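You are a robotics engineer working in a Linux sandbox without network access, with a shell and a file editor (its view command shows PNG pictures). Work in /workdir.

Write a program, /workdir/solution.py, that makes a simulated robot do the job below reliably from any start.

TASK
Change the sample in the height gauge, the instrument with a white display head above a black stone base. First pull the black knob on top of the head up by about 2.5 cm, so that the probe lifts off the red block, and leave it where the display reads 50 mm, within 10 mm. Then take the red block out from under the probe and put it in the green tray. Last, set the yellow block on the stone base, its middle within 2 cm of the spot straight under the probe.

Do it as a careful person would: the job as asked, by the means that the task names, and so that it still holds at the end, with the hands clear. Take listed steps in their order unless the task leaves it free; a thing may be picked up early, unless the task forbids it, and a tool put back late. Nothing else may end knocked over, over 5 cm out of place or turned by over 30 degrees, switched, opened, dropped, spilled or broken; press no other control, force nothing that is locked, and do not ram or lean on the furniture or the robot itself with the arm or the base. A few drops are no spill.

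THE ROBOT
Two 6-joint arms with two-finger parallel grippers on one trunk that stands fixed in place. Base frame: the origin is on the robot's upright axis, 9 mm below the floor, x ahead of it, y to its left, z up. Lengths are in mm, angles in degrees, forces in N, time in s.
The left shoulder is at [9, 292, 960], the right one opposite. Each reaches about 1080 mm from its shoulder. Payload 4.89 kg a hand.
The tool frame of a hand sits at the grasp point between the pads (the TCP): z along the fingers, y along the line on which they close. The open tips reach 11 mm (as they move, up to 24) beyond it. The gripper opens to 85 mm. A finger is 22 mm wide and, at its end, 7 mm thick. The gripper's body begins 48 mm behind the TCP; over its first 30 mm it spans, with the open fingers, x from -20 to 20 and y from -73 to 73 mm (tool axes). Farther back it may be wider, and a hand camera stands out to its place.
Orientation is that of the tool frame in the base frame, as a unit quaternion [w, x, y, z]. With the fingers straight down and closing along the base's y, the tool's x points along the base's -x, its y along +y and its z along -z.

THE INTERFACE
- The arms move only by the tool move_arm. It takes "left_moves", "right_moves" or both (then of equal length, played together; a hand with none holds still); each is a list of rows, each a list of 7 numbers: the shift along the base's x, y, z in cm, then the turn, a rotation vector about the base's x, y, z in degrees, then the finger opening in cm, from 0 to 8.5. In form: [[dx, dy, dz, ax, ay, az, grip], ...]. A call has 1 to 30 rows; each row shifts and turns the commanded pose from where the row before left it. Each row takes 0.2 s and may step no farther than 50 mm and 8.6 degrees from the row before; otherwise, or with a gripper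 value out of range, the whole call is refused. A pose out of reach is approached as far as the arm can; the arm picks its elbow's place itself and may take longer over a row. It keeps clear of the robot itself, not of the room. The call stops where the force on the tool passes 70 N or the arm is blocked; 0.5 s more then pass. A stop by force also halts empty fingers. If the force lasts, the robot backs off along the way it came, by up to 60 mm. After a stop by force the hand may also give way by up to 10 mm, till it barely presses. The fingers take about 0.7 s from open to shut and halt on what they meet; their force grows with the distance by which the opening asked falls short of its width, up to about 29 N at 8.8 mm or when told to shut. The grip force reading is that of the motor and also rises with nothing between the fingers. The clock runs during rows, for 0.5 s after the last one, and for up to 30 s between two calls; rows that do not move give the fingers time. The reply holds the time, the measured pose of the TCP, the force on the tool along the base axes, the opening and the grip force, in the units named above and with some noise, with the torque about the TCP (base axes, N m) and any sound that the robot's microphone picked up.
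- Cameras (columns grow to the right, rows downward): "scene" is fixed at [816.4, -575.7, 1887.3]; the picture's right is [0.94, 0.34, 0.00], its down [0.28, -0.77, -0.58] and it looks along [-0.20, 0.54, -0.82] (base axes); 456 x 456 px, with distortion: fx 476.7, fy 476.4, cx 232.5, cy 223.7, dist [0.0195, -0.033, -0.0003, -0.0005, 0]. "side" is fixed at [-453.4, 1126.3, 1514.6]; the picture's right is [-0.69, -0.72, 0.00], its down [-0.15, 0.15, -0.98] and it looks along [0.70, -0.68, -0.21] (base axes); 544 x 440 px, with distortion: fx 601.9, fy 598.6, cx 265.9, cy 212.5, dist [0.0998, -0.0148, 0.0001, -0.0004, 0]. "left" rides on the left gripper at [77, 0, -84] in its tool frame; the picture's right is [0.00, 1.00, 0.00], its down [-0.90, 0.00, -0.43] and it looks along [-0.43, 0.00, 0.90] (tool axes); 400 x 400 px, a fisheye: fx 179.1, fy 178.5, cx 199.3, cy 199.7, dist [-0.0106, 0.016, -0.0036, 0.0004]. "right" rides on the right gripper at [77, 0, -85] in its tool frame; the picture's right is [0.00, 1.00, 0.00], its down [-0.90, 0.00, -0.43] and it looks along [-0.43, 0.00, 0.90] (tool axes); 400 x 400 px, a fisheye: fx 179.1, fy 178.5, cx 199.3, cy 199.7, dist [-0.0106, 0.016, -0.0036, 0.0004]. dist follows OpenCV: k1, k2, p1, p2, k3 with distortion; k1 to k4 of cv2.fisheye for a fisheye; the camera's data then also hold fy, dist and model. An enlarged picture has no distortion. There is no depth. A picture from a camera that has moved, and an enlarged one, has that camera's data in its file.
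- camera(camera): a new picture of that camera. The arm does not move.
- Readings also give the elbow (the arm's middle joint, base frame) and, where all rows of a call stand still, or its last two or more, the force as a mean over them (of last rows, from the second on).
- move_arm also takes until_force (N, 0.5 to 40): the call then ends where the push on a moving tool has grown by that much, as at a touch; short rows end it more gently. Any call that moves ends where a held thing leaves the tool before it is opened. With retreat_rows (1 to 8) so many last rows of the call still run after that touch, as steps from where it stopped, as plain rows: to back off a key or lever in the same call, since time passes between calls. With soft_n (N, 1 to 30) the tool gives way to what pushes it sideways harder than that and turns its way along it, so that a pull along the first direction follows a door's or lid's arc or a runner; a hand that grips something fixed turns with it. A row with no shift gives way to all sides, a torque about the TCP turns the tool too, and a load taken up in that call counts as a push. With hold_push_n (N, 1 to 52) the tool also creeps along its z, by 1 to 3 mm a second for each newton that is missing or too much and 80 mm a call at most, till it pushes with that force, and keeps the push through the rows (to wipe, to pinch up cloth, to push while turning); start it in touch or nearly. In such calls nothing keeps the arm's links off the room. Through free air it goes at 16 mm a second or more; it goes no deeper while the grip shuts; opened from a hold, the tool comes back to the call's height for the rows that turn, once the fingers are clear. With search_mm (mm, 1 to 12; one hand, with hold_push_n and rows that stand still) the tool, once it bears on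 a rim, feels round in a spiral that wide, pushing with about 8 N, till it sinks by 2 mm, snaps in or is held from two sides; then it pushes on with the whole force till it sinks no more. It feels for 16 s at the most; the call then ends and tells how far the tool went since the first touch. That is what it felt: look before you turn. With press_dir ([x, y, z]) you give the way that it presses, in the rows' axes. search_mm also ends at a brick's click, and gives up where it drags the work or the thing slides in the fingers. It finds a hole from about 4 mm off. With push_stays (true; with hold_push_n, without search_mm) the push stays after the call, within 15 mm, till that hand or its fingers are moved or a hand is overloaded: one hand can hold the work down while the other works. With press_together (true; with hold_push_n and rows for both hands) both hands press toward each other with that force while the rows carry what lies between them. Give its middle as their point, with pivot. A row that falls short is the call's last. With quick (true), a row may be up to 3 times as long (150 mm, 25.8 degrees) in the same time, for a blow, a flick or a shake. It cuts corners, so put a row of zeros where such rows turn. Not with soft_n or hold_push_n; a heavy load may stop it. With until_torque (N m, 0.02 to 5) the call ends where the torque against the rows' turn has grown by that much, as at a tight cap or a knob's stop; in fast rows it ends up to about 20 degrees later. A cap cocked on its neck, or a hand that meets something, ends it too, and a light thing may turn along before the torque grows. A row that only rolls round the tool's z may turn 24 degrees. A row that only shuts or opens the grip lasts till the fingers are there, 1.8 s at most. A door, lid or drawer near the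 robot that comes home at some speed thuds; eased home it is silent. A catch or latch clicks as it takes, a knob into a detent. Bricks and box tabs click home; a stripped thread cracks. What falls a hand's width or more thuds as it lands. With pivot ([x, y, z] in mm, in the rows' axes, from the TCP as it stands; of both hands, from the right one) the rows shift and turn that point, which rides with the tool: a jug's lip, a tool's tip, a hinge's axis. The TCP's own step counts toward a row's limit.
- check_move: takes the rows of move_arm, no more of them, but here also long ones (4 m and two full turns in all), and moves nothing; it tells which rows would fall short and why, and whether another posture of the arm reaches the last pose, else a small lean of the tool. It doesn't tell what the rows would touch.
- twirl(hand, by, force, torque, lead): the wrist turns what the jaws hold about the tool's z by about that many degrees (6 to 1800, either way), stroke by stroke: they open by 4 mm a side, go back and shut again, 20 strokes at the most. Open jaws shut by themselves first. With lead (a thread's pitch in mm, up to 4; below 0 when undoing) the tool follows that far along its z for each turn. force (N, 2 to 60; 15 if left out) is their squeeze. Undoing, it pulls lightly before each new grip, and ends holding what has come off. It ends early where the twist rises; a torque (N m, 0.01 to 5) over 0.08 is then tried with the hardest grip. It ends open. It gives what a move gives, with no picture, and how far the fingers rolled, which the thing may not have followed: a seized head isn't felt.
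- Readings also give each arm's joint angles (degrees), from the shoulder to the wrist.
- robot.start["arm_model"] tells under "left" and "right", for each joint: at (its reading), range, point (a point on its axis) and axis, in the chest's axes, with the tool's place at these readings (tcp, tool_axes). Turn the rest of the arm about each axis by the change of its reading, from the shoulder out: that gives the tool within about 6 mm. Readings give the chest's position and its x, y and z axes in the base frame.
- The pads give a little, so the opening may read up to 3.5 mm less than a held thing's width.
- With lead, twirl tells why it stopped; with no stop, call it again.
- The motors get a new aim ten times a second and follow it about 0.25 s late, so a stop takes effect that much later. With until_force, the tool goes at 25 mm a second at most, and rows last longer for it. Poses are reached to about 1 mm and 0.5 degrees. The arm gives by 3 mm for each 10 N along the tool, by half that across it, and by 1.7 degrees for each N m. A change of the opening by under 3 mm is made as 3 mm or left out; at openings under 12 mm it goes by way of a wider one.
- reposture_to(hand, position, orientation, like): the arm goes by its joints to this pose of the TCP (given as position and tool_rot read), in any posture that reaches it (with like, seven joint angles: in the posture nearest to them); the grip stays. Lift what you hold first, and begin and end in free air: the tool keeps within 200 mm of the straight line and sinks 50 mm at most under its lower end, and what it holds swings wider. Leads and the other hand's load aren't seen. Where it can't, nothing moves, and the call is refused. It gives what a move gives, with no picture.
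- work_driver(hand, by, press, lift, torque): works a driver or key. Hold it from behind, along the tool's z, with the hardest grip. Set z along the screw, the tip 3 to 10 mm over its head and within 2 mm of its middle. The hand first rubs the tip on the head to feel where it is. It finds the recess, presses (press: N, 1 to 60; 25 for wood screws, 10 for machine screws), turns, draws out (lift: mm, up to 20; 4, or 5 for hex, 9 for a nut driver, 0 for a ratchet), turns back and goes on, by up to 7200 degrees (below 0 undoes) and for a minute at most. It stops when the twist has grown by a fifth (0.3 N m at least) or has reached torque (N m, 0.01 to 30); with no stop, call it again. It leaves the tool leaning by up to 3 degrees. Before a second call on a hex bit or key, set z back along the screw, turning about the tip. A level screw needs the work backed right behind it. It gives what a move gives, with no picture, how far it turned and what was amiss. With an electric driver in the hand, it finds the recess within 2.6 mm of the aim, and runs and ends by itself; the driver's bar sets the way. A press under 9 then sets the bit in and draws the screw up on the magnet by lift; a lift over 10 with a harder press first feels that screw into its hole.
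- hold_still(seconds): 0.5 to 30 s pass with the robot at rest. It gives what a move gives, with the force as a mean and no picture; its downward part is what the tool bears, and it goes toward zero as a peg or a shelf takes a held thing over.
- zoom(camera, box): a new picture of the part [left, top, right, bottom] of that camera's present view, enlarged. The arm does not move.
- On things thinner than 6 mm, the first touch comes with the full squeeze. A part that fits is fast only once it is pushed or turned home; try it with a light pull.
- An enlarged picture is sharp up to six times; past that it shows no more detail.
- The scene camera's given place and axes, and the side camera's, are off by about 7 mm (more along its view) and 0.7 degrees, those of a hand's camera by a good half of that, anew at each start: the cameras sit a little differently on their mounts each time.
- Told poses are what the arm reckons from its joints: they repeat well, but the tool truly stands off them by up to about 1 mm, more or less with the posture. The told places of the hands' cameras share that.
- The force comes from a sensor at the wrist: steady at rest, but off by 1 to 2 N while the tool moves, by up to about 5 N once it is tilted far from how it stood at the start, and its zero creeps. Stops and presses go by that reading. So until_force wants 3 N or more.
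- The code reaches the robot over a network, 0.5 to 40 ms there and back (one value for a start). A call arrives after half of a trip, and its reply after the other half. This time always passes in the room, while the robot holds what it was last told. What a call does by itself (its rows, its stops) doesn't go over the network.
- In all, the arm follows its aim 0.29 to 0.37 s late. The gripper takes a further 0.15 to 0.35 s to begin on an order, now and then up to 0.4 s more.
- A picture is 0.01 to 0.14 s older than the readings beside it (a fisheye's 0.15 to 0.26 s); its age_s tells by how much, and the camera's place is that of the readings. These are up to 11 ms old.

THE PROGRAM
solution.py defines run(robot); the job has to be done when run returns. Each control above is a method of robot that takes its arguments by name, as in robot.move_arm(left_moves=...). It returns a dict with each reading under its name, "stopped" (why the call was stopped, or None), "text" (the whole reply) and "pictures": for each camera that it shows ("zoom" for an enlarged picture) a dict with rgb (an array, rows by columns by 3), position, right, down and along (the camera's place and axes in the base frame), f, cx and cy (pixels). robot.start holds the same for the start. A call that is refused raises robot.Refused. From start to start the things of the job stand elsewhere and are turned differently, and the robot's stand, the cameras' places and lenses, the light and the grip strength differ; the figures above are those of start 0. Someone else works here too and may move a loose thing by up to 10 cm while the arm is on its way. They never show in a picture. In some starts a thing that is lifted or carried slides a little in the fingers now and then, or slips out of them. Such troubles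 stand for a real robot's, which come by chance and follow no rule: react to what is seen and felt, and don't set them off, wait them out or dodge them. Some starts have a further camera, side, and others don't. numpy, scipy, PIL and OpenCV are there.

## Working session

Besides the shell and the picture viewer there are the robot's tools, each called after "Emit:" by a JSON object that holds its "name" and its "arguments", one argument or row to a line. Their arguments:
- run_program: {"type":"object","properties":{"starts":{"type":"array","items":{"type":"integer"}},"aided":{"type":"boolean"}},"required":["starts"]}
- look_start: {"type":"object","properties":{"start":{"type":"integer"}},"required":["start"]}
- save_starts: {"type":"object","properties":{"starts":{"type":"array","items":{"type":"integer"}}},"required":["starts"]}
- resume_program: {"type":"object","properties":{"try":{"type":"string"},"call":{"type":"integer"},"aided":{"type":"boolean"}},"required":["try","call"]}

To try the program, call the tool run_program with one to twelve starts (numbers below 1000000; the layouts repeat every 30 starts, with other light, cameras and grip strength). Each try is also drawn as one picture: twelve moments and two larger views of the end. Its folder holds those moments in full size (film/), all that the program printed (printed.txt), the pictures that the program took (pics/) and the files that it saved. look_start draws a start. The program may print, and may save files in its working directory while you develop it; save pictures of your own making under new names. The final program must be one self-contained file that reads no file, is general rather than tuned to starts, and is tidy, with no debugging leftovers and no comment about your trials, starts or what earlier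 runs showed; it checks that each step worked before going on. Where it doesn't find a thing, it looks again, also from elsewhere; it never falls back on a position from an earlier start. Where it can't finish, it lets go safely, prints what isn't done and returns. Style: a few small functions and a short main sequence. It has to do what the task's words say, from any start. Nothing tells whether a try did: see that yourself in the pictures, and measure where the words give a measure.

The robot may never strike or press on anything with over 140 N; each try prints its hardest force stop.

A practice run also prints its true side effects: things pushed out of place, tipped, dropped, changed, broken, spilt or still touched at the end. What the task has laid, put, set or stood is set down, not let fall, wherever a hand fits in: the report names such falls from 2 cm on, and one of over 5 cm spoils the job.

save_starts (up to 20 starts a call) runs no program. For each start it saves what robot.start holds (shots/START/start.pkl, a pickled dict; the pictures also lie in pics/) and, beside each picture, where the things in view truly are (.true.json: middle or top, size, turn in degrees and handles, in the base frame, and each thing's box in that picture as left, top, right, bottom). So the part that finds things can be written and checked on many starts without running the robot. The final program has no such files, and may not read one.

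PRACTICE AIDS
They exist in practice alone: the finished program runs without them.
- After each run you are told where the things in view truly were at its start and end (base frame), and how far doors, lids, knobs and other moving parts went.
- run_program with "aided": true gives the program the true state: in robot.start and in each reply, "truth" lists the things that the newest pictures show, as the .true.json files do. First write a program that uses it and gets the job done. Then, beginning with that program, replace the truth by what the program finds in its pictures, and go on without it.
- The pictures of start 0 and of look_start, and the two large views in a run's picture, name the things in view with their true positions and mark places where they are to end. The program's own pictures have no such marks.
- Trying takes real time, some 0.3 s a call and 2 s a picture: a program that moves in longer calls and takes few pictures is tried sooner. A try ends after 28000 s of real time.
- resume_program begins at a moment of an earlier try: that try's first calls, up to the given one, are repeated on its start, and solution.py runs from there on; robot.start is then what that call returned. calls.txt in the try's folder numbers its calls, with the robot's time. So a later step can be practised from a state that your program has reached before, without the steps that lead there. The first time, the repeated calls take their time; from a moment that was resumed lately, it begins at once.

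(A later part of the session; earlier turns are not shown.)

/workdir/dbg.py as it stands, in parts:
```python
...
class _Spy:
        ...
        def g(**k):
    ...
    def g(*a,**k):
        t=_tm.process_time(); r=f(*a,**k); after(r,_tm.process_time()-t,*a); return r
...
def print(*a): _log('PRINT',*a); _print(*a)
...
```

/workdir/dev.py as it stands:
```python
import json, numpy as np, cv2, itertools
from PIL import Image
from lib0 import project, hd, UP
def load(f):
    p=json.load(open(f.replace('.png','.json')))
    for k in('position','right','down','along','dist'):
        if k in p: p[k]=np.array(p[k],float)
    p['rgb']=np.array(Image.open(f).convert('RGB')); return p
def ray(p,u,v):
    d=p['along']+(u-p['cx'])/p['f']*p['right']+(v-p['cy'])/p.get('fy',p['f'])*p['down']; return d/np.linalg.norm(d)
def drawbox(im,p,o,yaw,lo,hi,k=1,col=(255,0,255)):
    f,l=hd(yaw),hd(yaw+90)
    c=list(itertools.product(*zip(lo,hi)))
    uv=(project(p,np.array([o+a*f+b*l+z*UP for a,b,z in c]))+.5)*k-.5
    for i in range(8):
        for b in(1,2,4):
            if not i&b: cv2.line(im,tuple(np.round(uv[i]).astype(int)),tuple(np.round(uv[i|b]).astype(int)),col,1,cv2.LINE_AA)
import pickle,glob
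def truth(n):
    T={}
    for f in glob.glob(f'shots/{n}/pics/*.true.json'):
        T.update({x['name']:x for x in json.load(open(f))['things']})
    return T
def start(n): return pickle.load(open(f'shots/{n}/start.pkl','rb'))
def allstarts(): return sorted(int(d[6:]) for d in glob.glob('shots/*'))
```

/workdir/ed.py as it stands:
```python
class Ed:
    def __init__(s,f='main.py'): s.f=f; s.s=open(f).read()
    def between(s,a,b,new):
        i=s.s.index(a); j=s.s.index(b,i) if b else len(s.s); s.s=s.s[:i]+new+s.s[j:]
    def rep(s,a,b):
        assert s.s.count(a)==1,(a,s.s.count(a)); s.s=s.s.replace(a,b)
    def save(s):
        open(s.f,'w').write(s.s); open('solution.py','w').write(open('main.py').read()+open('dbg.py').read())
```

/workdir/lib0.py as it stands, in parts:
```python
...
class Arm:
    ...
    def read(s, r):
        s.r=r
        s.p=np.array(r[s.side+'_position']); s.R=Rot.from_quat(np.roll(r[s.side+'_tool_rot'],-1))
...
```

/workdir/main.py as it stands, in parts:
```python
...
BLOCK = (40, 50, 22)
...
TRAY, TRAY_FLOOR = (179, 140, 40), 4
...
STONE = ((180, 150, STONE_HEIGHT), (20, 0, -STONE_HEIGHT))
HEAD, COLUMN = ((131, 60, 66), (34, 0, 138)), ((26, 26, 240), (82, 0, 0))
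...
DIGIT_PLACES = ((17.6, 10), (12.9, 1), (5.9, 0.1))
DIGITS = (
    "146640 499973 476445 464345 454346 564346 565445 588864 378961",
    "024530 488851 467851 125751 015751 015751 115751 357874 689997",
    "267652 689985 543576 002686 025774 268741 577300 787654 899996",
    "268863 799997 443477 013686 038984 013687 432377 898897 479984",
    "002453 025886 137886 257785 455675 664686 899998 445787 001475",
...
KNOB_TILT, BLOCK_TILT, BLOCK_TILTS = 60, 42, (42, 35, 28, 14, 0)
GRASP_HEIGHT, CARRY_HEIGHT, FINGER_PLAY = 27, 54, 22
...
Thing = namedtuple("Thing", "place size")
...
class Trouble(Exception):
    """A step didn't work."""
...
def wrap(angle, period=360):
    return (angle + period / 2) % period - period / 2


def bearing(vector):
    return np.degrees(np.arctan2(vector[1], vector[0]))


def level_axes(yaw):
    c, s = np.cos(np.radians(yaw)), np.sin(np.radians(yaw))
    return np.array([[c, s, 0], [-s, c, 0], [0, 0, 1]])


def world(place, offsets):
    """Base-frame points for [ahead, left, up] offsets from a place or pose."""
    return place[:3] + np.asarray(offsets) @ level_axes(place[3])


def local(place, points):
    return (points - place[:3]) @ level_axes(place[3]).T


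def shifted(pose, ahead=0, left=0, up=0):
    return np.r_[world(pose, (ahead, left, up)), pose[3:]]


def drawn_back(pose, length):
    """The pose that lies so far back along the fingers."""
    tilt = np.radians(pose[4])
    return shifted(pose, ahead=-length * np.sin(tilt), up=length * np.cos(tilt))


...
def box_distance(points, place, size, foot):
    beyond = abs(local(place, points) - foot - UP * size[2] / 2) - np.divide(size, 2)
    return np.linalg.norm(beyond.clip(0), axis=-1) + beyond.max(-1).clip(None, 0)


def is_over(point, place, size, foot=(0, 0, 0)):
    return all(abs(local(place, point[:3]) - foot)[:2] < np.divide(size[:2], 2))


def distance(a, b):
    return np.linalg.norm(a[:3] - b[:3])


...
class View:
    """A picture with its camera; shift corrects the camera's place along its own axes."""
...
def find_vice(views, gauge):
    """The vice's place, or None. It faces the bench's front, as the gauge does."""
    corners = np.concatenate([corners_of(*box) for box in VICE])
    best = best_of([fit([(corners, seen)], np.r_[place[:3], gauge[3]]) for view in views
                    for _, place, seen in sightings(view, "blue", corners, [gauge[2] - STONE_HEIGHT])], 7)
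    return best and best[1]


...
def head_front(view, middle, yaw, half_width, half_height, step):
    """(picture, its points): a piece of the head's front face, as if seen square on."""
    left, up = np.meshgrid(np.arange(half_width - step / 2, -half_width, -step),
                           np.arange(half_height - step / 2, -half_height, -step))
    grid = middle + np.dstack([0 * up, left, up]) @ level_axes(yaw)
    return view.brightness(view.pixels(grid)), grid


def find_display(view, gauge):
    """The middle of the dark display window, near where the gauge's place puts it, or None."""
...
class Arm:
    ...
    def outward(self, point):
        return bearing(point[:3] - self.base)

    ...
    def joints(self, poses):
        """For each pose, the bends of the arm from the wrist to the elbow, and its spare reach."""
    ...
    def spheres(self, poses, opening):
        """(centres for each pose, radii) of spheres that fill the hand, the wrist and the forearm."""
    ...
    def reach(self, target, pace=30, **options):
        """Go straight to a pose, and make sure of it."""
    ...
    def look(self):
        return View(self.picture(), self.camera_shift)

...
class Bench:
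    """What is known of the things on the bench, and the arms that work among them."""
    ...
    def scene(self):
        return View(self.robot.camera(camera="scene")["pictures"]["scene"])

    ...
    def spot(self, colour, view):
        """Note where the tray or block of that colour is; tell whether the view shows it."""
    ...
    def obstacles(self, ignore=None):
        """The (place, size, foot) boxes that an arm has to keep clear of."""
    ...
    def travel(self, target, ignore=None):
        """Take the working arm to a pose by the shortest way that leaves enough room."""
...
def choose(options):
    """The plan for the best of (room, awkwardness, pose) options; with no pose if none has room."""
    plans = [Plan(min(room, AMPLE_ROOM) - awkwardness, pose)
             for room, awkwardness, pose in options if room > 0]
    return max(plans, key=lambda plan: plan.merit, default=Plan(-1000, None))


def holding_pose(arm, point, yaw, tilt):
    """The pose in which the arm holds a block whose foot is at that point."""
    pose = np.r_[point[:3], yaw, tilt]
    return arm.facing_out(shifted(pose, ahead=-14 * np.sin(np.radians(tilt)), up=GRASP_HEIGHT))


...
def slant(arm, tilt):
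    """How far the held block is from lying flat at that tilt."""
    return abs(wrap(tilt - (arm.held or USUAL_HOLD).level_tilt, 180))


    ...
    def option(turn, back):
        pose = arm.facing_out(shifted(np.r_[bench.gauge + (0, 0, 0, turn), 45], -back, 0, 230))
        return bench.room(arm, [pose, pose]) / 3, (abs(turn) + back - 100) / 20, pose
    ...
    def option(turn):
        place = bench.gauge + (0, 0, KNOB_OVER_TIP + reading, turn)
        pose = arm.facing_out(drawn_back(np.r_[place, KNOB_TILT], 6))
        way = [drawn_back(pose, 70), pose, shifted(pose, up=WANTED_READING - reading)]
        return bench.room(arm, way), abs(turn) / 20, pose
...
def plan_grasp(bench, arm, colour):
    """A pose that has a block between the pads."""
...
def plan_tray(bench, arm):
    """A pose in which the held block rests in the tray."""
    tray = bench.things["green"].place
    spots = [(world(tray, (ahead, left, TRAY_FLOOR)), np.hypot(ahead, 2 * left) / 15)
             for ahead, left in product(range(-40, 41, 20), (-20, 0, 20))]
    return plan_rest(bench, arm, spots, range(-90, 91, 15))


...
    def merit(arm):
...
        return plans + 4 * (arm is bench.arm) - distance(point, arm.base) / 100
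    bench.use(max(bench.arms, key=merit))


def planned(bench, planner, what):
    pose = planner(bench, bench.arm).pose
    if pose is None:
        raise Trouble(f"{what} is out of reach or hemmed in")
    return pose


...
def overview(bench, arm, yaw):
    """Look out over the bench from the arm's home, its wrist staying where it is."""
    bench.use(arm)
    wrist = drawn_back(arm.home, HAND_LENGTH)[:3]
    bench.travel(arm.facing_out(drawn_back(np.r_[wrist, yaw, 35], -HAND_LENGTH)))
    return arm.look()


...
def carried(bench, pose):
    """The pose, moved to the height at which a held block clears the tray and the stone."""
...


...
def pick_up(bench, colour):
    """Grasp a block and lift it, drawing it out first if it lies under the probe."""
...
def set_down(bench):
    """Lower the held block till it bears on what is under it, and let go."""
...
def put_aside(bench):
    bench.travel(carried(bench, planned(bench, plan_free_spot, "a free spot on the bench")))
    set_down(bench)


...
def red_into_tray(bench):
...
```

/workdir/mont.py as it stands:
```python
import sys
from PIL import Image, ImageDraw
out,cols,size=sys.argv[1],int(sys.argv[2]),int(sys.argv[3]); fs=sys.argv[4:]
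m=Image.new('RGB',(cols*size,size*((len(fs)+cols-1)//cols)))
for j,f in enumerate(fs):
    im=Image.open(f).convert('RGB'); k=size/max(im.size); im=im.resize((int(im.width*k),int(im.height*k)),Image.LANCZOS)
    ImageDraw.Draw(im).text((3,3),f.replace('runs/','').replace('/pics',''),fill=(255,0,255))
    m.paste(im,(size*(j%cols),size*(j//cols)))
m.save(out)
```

```bash
cd /workdir && grep 'read_display\|gauge \[' runs/011_start9/log.txt | cut -c1-80 | uniq -c | head -20; for n in 4 7 8 9 10 11 12 13; do echo $n $(grep -c 'zoom' runs/011_start$n/log.txt) $(grep -m1 'gauge \[.*ERR' runs/011_start$n/log.txt | sed 's/.*ERR//') $(grep -h find_vice runs/011_start$n/log.txt); done; python3 mont.py /tmp/m.png 4 350 $(ls runs/011_start9/pics/*zoom.png | sed -n '1p;3p;4p;5p;6p;7p;20p;21p')
```

```text
      1   find_gauge [798.3 211.3 870.6   4.2] 0.5s
      1   read_display 23.6 0.0s
      1   gauge [787.9 207.9 885.6   5.3] ERR [-1.1 -2.1  0.6 -0.7] reading 23.6 23.6
     18   read_display None 0.0s
      1   read_display 23.6 0.0s
      1   gauge [787.6 206.8 885.7   5.4] ERR [-1.4 -3.2  0.7 -0.6] reading 23.6 23.6
      1   read_display 49.0 0.0s
      1   gauge [787.9 206.8 885.8   5.4] ERR [-1.1 -3.2  0.8 -0.6] reading 49.0 49.1
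      1   read_display 49.0 0.0s
      1   gauge [788.  207.  886.1   5.8] ERR [-1.  -3.   1.1 -0.2] reading 49.0 49.0
4 3 [0.3 0.5 0.7 1. ] reading 23.6 23.6 find_vice [ 749. -288.7 860.7 2.3] 0.5s
7 4 [0.6 1. 0.5 0.3] reading 23.6 23.6 find_vice [ 733.4 -228. 849.5 -2.3] 0.5s
8 4 [ 2.2 -1.6 -1.8 -0.8] reading 23.6 23.6 find_vice [ 615.5 -710. 845.2 -46.2] 0.4s
9 22 [-1.1 -2.1 0.6 -0.7] reading 23.6 23.6 find_vice [ 831.3 -398.3 850.6 4. ] 0.5s
10 4 [-0.8 -0.9 0.1 -0.1] reading 23.6 23.6 find_vice [ 885.7 -468.2 841.1 2.5] 0.5s
11 4 [-2. -1.1 0.3 -0.3] reading 23.6 23.6 find_vice [ 820.4 -488.1 846.3 -5.4] 0.5s
12 4 [-1.1 -0.1 0.3 -0.1] reading 23.6 23.6 find_vice [ 878.1 -476.8 854.3 6.3] 0.6s
13 4 [ 0.2 -0.6 -0.1 0.8] reading 23.6 23.6 find_vice [ 747.6 -157.1 847.9 1.2] 0.4s
```

View /tmp/m.png

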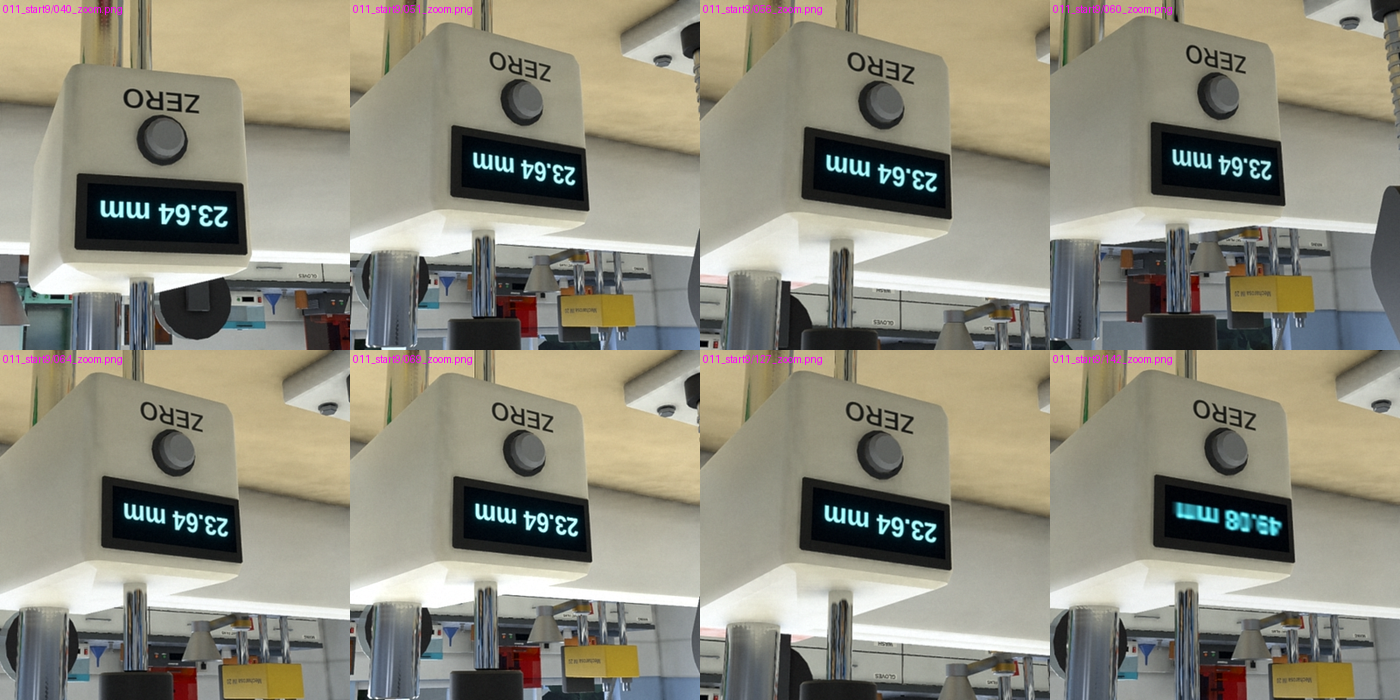

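```bash
cd /workdir && cat > ev_dig.py <<'E'
import pickle,sys,glob
from main import *
np.set_printoptions(precision=2,suppress=True,linewidth=250)
glyphs = [np.float32([list(map(int, row)) for row in glyph.split()]) for glyph in DIGITS]
D=[]
for d in sorted(sum([glob.glob('runs/'+a+'*/views.pkl') for a in sys.argv[1:]],[])):
    for p in pickle.load(open(d,'rb')):
        if p['kind']!='zoom' or not p['T']: continue
        close=View(p['pic'],p['shift']); a=p['T']['height gauge anvil']; g=np.r_[a['top'],a['yaw']+90]
        w=find_display(close,g)
        if w is None: print('nowin',d); continue
        D.append((d[5:-10],p['n'],close,w,g[3],70-p['T']['height gauge probe']['now'],wrap(bearing(w-close.eye)-g[3])))
for sig,rng in((0,.6),(0,1.),(.4,1.),(.55,1.)):
    L=[];bad=[];M=[];O=[]
    for name,n,view,w,yaw,t,ang in D:
        v=View.__new__(View); v.__dict__=dict(view.__dict__)
        if sig: v.rgb=cv2.GaussianBlur(v.rgb,(0,0),sig*v.matrix[0,0]/distance(w,v.eye))
        num=0
        for left,wt in DIGIT_PLACES:
            offs=list(product(np.arange(-rng,rng+.01,.2),(-.35,0,.35)))
            cells=[head_front(v,w+(0,left+a,b)@level_axes(yaw),yaw,2.1,3.15,.7)[0] for a,b in offs]
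            m=np.array([[cv2.matchTemplate(c,gl,cv2.TM_CCOEFF_NORMED).item() for c in cells] for gl in glyphs]); l=m.max(1)
            num+=wt*l.argmax(); L.append(l.max()); M.append(l.max()-np.sort(l)[-2]); O.append((ang,*offs[m[l.argmax()].argmax()]))
        if abs(num-t)>.26: bad.append((name,n,round(num,1),round(t,1)))
    O=np.array(O)
    print(sig,rng,len(D),np.percentile(L,[0,5,50]),np.percentile(M,[0,5,50]),bad[:5],'slope',np.polyfit(np.tan(np.radians(O[:,0])),O[:,1],1),O[:,2].mean())
E
python3 ev_dig.py 009 010 011
```

```text
0 0.6 97 [0.51 0.67 0.9 ] [0.   0.04 0.24] [('011_start9', 40, np.float64(21.9), 23.6), ('011_start9', 44, np.float64(21.5), 23.6), ('011_start9', 52, np.float64(21.9), 23.6), ('011_start9', 69, np.float64(21.9), 23.6), ('011_start9', 73, np.float64(21.5), 23.6)] slope [0.88 0.03] 0.015635738831615117
0 1.0 97 [0.76 0.82 0.91] [0.03 0.1  0.24] [] slope [1.39 0.02] -0.007216494845360827
0.4 1.0 97 [0.74 0.79 0.91] [0.   0.06 0.21] [] slope [1.37 0.03] -0.008419243986254293
0.55 1.0 97 [0.63 0.69 0.86] [0.   0.01 0.13] [('009_start1', 37, np.float64(44.4), 48.5), ('009_start2', 42, np.float64(44.4), 49.4), ('009_start2', 111, np.float64(44.3), 49.3), ('009_start2', 115, np.float64(44.3), 49.3), ('009_start5', 36, np.float64(44.4), 49.4)] slope [1.17 0.13] -0.008419243986254293
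```

```bash
cd /workdir && sed -i 's/w+(0,left+a,b)/w+(2,left+a,b)/; s/for sig,rng in((0,.6),(0,1.),(.4,1.),(.55,1.))/for sig,rng in((0,.8),)/; s/(-.35,0,.35)/(-1.05,-.7,-.35,0,.35)/' ev_dig.py && python3 ev_dig.py 009 010 011
python3 - <<'E'
from ed import Ed
e=Ed()
e.rep('''window + (0, left + a, b) @ level_axes(yaw), yaw, 2.1, 3.15, 0.7)[0]
                 for a, b in product(np.linspace(-0.6, 0.6, 7), (-0.35, 0, 0.35))]''','''window + (2, left + a, b) @ level_axes(yaw), yaw, 2.1, 3.15, 0.7)[0]
                 for a, b in product(np.linspace(-0.8, 0.8, 9), np.linspace(-1, 0, 4))]''')
e.between('''    def option(turn, tilt):
        pose = holding_pose(arm, block.place''','def plan_rest','''    def option(turn, skew, tilt):
        pose = holding_pose(arm, block.place, block.place[3] + turn + skew, tilt)
        way = [drawn_back(pose, 60), pose, *way_out(bench, pose)]
        room = bench.room(arm, way, hold_on(block, pose).width + FINGER_PLAY, colour)
        twist = abs(pose[3] - arm.outward(pose)) + 2 * abs(wrap(pose[3] - bench.gauge[3]))
        return room, twist / 60 + abs(skew) / 2 + min(abs(BLOCK_TILT - tilt), 24) / 2, pose
    turns = range(0, 360, 90 if block.size == BLOCK else 180)
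    return choose(starmap(option, product(turns, (0, -15, 15, -30, 30), BLOCK_TILTS)))


''')
e.rep("(42, 35, 28, 14, 0)","(48, 42, 35, 28, 14, 0)")
e.between('def carried(','def close_in','')
e.rep('def hold_on(','''def carried(bench, pose):
    """The pose, moved to the height at which a held block clears the tray and the stone."""
    return np.r_[pose[:2], bench.height + CARRY_HEIGHT + GRASP_HEIGHT, pose[3:]]


def way_out(bench, pose):
    """The poses by which a block is lifted; on the stone it is also drawn away from the probe."""
    if is_over(pose, bench.gauge, (110, 110), (20, 0, 0)):
        return [shifted(pose, up=6), carried(bench, shifted(pose, ahead=-55))]
    return [carried(bench, pose)]


def hold_on(''')
e.between('''    if distance(block.place, bench.gauge) < 55:''','def set_down','''    for waypoint in way_out(bench, pose):
        arm.reach(waypoint, pace=8)


''')
e.rep('''        centres, radii = arm.spheres(poses, opening)
''','''        spare = arm.joints(poses)[1].min()
        if spare < 0:
            return spare
        centres, radii = arm.spheres(poses, opening)
''')
e.rep('''        return min(arm.joints(poses)[1].min(),
                   *((box_distance(centres, *box) - radii).min() for box in boxes))''','''        return min(spare, *((box_distance(centres, *box) - radii).min() for box in boxes))''')
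e.save()
E
cat > mc.py <<'E'
from dev import start,truth,allstarts
from main import *
from multiprocessing import Pool
import time,sys
cv2.setNumThreads(1)
np.set_printoptions(precision=0,suppress=True,linewidth=200)
class R: pass
def mk(n):
    T=truth(n); r=R(); r.start=start(n); b=Bench(r)
    a=T['height gauge anvil']; b.gauge=np.r_[a['top'],a['yaw']+90]; b.height=b.gauge[2]-35
    for c,(nm,off,sz) in {'green':('finished parts tray',0,TRAY),'red':('test block',90,BLOCK),'yellow':('marked drilling block',90,BLOCK)}.items():
        t=T[nm]; b.things[c]=Thing(np.r_[t['centre'][:2],t['foot_top_z'][0],t['yaw']+off],sz)
    b.first_places=[t.place for t in b.things.values()]
    b.vice=find_vice([View(r.start['pictures'][c]) for c in('scene','left','right')],b.gauge)
    return b
def free(b,c,pl):
    sz=b.things[c].size; pts=world(pl,[(x*sz[0]/2,y*sz[1]/2,10) for x in np.linspace(-1,1,9) for y in np.linspace(-1,1,9)])
    if c=='red' and not all(is_over(p,b.gauge,*STONE) for p in pts): return False
    if c=='yellow' and is_over(pl,*b.things['green']): return False
    if local(b.gauge,pts)[:,0].min()<-170: return False
    return min(box_distance(pts,*x).min() for x in b.obstacles(c))>3
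def one(n):
    rng=np.random.default_rng(n); out=[]
    for c in sys.argv[2:]:
        for k in range(int(sys.argv[1])):
            b=mk(n) if k==0 else b; 
            if k==0: orig=dict(b.things)
            b.things=dict(orig); t=b.things[c]
            for _ in range(200):
                a=rng.uniform(0,7); pl=t.place+np.r_[np.array([np.cos(a),np.sin(a)])*rng.uniform(35,100),0,0]
                if free(b,c,pl): break
            else: continue
            b.things[c]=Thing(pl,t.size)
            if c=='green': P=[(plan_tray(b,arm),plan_grasp(b,arm,'red')) for arm in b.arms]
            else: P=[(plan_grasp(b,arm,c),(plan_tray if c=='red' else plan_stone)(b,arm)) for arm in b.arms]
            g,d=max(P,key=lambda p:p[0].merit+p[1].merit)
            out.append((n,c,local(b.gauge,pl[:3])[:2],[(round(p[0].merit),round(p[1].merit)) for p in P],min(g.merit,d.merit),None if g.pose is None else g.pose[4],None if g.pose is None else round(wrap(g.pose[3]-pl[3],90))))
    return out
if __name__=='__main__':
    t=time.time(); Rr=sum(Pool(2).map(one,range(30)),[])
    from collections import Counter
    for c in sys.argv[2:]:
        X=[r for r in Rr if r[1]==c]; print(c,len(X),'tilts',dict(Counter(str(r[5]) for r in X)),'skews',dict(Counter(abs(r[6] or 0) for r in X)) if c!='green' else '')
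        for r in X:
            if r[4]<-500: print('  ',*r[:4])
    print(time.time()-t)
E
OMP_NUM_THREADS=1 python3 mc.py 5 red yellow green
```

```text
0 0.8 97 [0.23 0.27 0.89] [0.   0.01 0.2 ] [('009_start4', 111, np.float64(1.9), 49.9), ('009_start4', 115, np.float64(1.9), 49.9), ('009_start4', 119, np.float64(9.9), 49.9), ('009_start4', 123, np.float64(1.9), 49.9), ('010_start1', 111, np.float64(41.5), 49.2)] slope [0.22 0.2 ] -0.44501718213058417
red 150 tilts {'48.0': 17, '42.0': 110, 'None': 22, '35.0': 1} skews {0: 116, 30: 15, 15: 19}
   0 red [42.  8.] [(-1000, -2), (-1000, 14)]
   2 red [41.  5.] [(-1000, 12), (-1000, 4)]
   3 red [40. 31.] [(-1000, -1000), (-1000, 13)]
   3 red [48. 41.] [(-1000, -1000), (-1000, 13)]
   6 red [23. 43.] [(-1000, -1000), (-1000, 15)]
   8 red [29. 34.] [(-1000, -1000), (-1000, 14)]
   8 red [30. 36.] [(-1000, -1000), (-1000, 14)]
   9 red [86. 50.] [(-1000, -1000), (-1000, 11)]
   9 red [41.  3.] [(-1000, -1000), (-1000, 11)]
   9 red [34. 36.] [(-18, -1000), (-1000, 11)]
   10 red [45. 17.] [(-1000, 4), (-1000, 13)]
   11 red [35. 25.] [(-1000, -1000), (-1000, 7)]
   11 red [37. 31.] [(-1000, -1000), (-1000, 7)]
   11 red [43. -4.] [(-1000, -1000), (-1000, 7)]
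   12 red [41. 32.] [(-1000, -3), (-1000, 15)]
   15 red [42. 29.] [(-1000, -1000), (-1000, 4)]
   16 red [41. 41.] [(-1000, -1000), (-1000, 15)]
   22 red [65. 43.] [(-1000, 14), (-1000, 15)]
   25 red [72. 47.] [(-14, -1000), (-1000, 9)]
   25 red [35. 35.] [(-1000, -1000), (-1000, 9)]
   28 red [84. 49.] [(-1000, -1000), (-1000, 16)]
   28 red [39.  5.] [(-1000, -1000), (-1000, 16)]
yellow 150 tilts {'42.0': 149, '35.0': 1} skews {0: 146, 15: 4}
green 150 tilts {'42.0': 133, '35.0': 15, 'None': 2} skews 
   4 green [ 327. -294.] [(-1000, 16), (-1000, 15)]
   15 green [ 317. -407.] [(-1000, 16), (-1000, 15)]
165.4802987575531
```

```bash
cd /workdir && cat >> ev_dig.py <<'E'
for lo in(-40,-20,-8,8,20): 
    s=(O[:,0]>lo)&(O[:,0]<lo+(20 if abs(lo+5)>20 else 16 if lo==-8 else 12))
    if s.any(): print(lo,s.sum(),np.percentile(O[s,1],[0,10,50,90,100]),np.percentile(O[s,2],[0,10,50,90,100]))
E
sed -i 's/w+(2,left+a,b)/w+(0,left+a,b)/; s/in((0,.8),)/in((0,1.6),)/; s/(-1.05,-.7,-.35,0,.35)/(-.7,-.35,0,.35,.7)/' ev_dig.py && python3 ev_dig.py 009 010 011; grep -n 'def head_front' -A7 main.py
```

```text
0 1.6 97 [0.81 0.85 0.91] [0.03 0.1  0.24] [] slope [1.48 0.02] -0.007216494845360827
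-8 198 [-0.6 -0.4 -0.   0.4  0.6] [-0.35 -0.35  0.    0.11  0.35]
8 15 [-0.    0.08  0.4   0.52  0.6 ] [0.   0.   0.   0.21 0.35]
20 78 [0.6 0.8 1.  1.2 1.4] [-0.35 -0.35  0.    0.1   0.35]
319:def head_front(view, middle, yaw, half_width, half_height, step):
320-    """(picture, its points): a piece of the head's front face, as if seen square on."""
321-    left, up = np.meshgrid(np.arange(half_width - step / 2, -half_width, -step),
322-                           np.arange(half_height - step / 2, -half_height, -step))
323-    grid = middle + np.dstack([0 * up, left, up]) @ level_axes(yaw)
324-    return view.brightness(view.pixels(grid)), grid
325-
326-
```

```bash
cd /workdir && sed -i 's/w+(0,left+a,b)/w+(-1.7,left+a,b)/; s/in((0,1.6),)/in((0,.8),)/; s/(-.7,-.35,0,.35,.7)/(-.35,0,.35)/' ev_dig.py && python3 ev_dig.py 009 010 011 | head -1
python3 - <<'E'
from ed import Ed
e=Ed()
e.between('''    for left, weight in DIGIT_PLACES:''','''        likeness = [max''','''    for left, weight in DIGIT_PLACES:
        offsets = list(product([-1.7], left + np.linspace(-0.8, 0.8, 9), (-0.35, 0, 0.35)))
        cells = [head_front(view, middle, yaw, 2.1, 3.15, 0.7)[0]
                 for middle in world(np.r_[window, yaw], offsets)]
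''')
e.rep("HEAD, COLUMN = ((131, 60, 66), (34, 0, 138)), ((26, 26, 240), (82, 0, 0))",
      "HEAD, BUTTON = ((126, 60, 65), (37, 0, 140)), ((8, 16, 16), (-30, 0, 153))\nCOLUMN = ((26, 26, 240), (82, 0, 0))")
e.rep("(STONE, HEAD, COLUMN,","(STONE, HEAD, BUTTON, COLUMN,")
e.between('def way_out(','def hold_on','''def way_out(bench, pose):
    """The poses by which a block is lifted; on the stone it is also drawn away from the probe."""
    if is_over(pose, bench.gauge, (140, 150), (35, 0, 0)):
        return [drawn_back(pose, 15), carried(bench, shifted(pose, ahead=-60))]
    return [carried(bench, pose)]


''')
e.between('''    def option(turn, skew, tilt):''','def plan_rest','''    def option(turn, skew, tilt, short):
        pose = shifted(holding_pose(arm, block.place, block.place[3] + turn + skew, tilt), -short)
        way = [drawn_back(pose, 60), pose, *way_out(bench, pose)]
        room = bench.room(arm, way, hold_on(block, pose).width + FINGER_PLAY, colour)
        twist = abs(pose[3] - arm.outward(pose)) + 2 * abs(wrap(pose[3] - bench.gauge[3]))
        return room, twist / 60 + abs(skew) / 2 + min(abs(BLOCK_TILT - tilt), 24) / 2 + short, pose
    turns = range(0, 360, 90 if block.size == BLOCK else 180)
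    return choose(starmap(option, product(turns, (0, -15, 15, -30, 30), BLOCK_TILTS, (0, 10))))


''')
e.rep('''        plans = sum(planner(bench, arm).merit for planner in planners)
        return plans + 4''','''        plans = first(bench, arm).merit + max(then(bench, arm).merit, -100)
        return plans + 4''')
e.rep('''def choose_arm(bench, point, *planners):
    """Go on with the arm that has the best plans, else with the nearer one."""''','''def choose_arm(bench, point, first, then):
    """Go on with the arm that has the best plans from two planners, else with the nearer one."""''')
e.rep("product(range(-40, 41, 20), (-20, 0, 20))","product(range(-50, 51, 25), range(-32, 33, 16))")
e.between('def fresh_views','def seen_elsewhere','''def other_views(bench):
    """Yield new views of the scene and, if the hand is free, from other places."""
    yield bench.scene()
    for turn in () if bench.arm.held else (0, -50, 50):
        yield overview(bench, bench.arm, bearing(bench.gauge[:3] - bench.arm.home[:3]) + turn)
        yield bench.scene()


def locate(bench, colour):
    """Find a thing's place anew, and with it the tray's if the hand's camera shows that."""
    own_view = bench.arm.look()
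    bench.spot("green", own_view)
    for view in chain([own_view], other_views(bench)):
        if bench.spot(colour, view):
            return bench.things[colour].place
    raise Trouble(f"nothing {colour} is to be seen")


''')
e.rep("import islice,","import chain, islice,")
e.rep('''[thing.place for thing in locate(bench, "green", "red", "yellow")]''','''[locate(bench, colour) for colour in ("green", "red", "yellow")]''')
e.rep('''locate(bench, "green", colour)[1].place''','''locate(bench, colour)''')
e.rep("if 0.5 < width / size.max() < 1.6 and np.hypot(*middle[:2]) < 1500:","if 0.5 < width / size.max() < 1.6 and seen.aim[2] < -0.28 and np.hypot(*middle[:2]) < 1500:")
e.between('def red_into_tray','def persist','''def red_into_tray(bench):
    """putting the red block in the tray"""
    if not bench.arm.held:
        if is_over(locate(bench, "red"), bench.things["green"].place, np.subtract(TRAY, 30)):
            return True
        fetch(bench, "red", plan_tray)
    else:
        expected = bench.things["green"].place
        bench.travel(carried(bench, planned(bench, plan_tray, "the tray")))
        if distance(locate(bench, "green"), expected) < 8:
            set_down(bench)
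            bench.travel(shifted(bench.arm.pose, up=60))
    return False


def yellow_under_probe(bench):
    """setting the yellow block under the probe"""
    if not bench.arm.held:
        if distance(locate(bench, "yellow"), bench.gauge) < 10:
            return True
        fetch(bench, "yellow", plan_stone)
    else:
        pose = planned(bench, plan_stone, "the spot under the probe")
        bench.travel(carried(bench, shifted(pose, ahead=-60)))
        bench.arm.reach(shifted(pose, up=12), pace=12)
        set_down(bench)
        bench.travel(planned(bench, plan_gauge_view, "the gauge"))
    return False


''')
e.between('def close_in','def pick_up','''def fetch(bench, colour, destination):
    """Look at a block from above and, unless it has moved, pick it up.

    Held in a way that doesn't suit its destination, it is put aside for a better grasp.
    """
    expected = bench.things[colour].place
    choose_arm(bench, expected, partial(plan_grasp, colour=colour), destination)
    bench.travel(planned(bench, partial(plan_block_view, colour=colour), f"the {colour} block"))
    if distance(locate(bench, colour), expected) < 15:
        pick_up(bench, colour)
        if destination(bench, bench.arm).pose is None:
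            put_aside(bench)


''')
e.rep('''    return choose(starmap(option, product(range(-90, 91, 15), (BLOCK_TILT, BLOCK_TILT - 4))))''','''    tilts = [tilt for tilt in BLOCK_TILTS if slant(arm, tilt) < 20]
    return choose(starmap(option, product(range(-90, 91, 15), tilts)))''')
e.rep("for _ in range(12):","for _ in range(20):")
e.save()
E
sed -i 's/key=lambda p:p\[0\].merit+p\[1\].merit)/key=lambda p:p[0].merit+max(p[1].merit,-100))/' mc.py
OMP_NUM_THREADS=1 python3 mc.py 5 red
```

```text
0 0.8 97 [0.61 0.78 0.9 ] [0.   0.08 0.26] [('009_start2', 47, np.float64(48.4), 49.4), ('009_start2', 106, np.float64(48.3), 49.3), ('009_start2', 111, np.float64(48.3), 49.3), ('009_start2', 115, np.float64(48.3), 49.3), ('009_start2', 119, np.float64(48.3), 49.3)] slope [-0.25 -0.06] 0.34518900343642617
red 150 tilts {'48.0': 37, '42.0': 112, 'None': 1} skews {0: 110, 15: 18, 30: 22}
   9 red [86. 50.] [(-25, -1000), (-1000, 11)]
   15 red [42. 29.] [(-27, -1000), (-1000, 5)]
   25 red [72. 47.] [(-14, -1000), (-1000, 11)]
   25 red [35. 35.] [(-18, -1000), (-1000, 11)]
   28 red [84. 49.] [(-1000, -1000), (-1000, 16)]
133.68193650245667
```

```bash
cd /workdir && sed -i 's/(-.35,0,.35)/(0,.33,.66,1)/' ev_dig.py && python3 ev_dig.py 009 010 011 | head -1
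python3 - <<'E'
from ed import Ed
e=Ed()
e.rep("(-0.35, 0, 0.35)))","np.linspace(0, 1, 4)))")
e.rep('''        if distance(locate(bench, "green"), expected) < 8:
''','''        if distance(locate(bench, "green"), expected) < 15:
            bench.travel(carried(bench, planned(bench, plan_tray, "the tray")))
''')
e.save()
E
cat > summ.py <<'E'
import sys,glob,re
for d in sorted(sum([glob.glob('runs/'+a+'*/log.txt') for a in sys.argv[1:]],[])):
    L=open(d).read().split('\n'); o=[]
    for l in L:
        m=re.search(r'ERR \[(.*?)\]',l)
        if m:
            e=[float(x) for x in m[1].split()]
            if max(map(abs,e[:3]))>(6 if 'gauge' in l else 12): o.append(l.split()[0 if 'gauge' in l else 1]+str([round(x) for x in e]))
        if 'False' in l and 'spot' in l: o.append('no'+l.split()[1])
        if ' None' in l and ('find_' in l or 'read_' in l): o.append(l.split()[0]+'=None')
        if 'stopped' in l and "'until_force': 4" not in l: o.append(l.split()[0]+':'+l.split('hand): ')[-1][:22])
        if 'short' in l: o.append(l.split()[0]+':short')
        if "'until_force': 4" in l and 'stopped' not in l: o.append(l.split()[0]+':notouch')
        if 'seen_elsewhere True' in l: o.append('ELSE')
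    print(d[5:-8],*o)
E
python3 summ.py 011 | cut -c1-250
```

```text
0 0.8 97 [0.8  0.85 0.91] [0.05 0.11 0.24] [] slope [-0.24 -0.09] 0.4184536082474227
011_start10 nogreen green[17, -16, 0, 0] #90:the held thing left th nogreen green[17, -16, 0, 1]
011_start11 #61:the force on the tool  nogreen green[-26, -3, 0, 0]
011_start12 noyellow yellow[16, -8, 0, 3]
011_start13 noyellow yellow[8, 21, 0, 0]
011_start4 nogreen nogreen nogreen nogreen nogreen nogreen nogreen nogreen nogreen nogreen nogreen nogreen nogreen nogreen nogreen nogreen nogreen nogreen nogreen nogreen nogreen
011_start7 #69:the held thing left th noyellow #107:the held thing left th
011_start8 noyellow
011_start9 read_display=None read_display=None read_display=None read_display=None read_display=None read_display=None read_display=None read_display=None read_display=None read_display=None read_display=None read_display=None read_display=None read_
```

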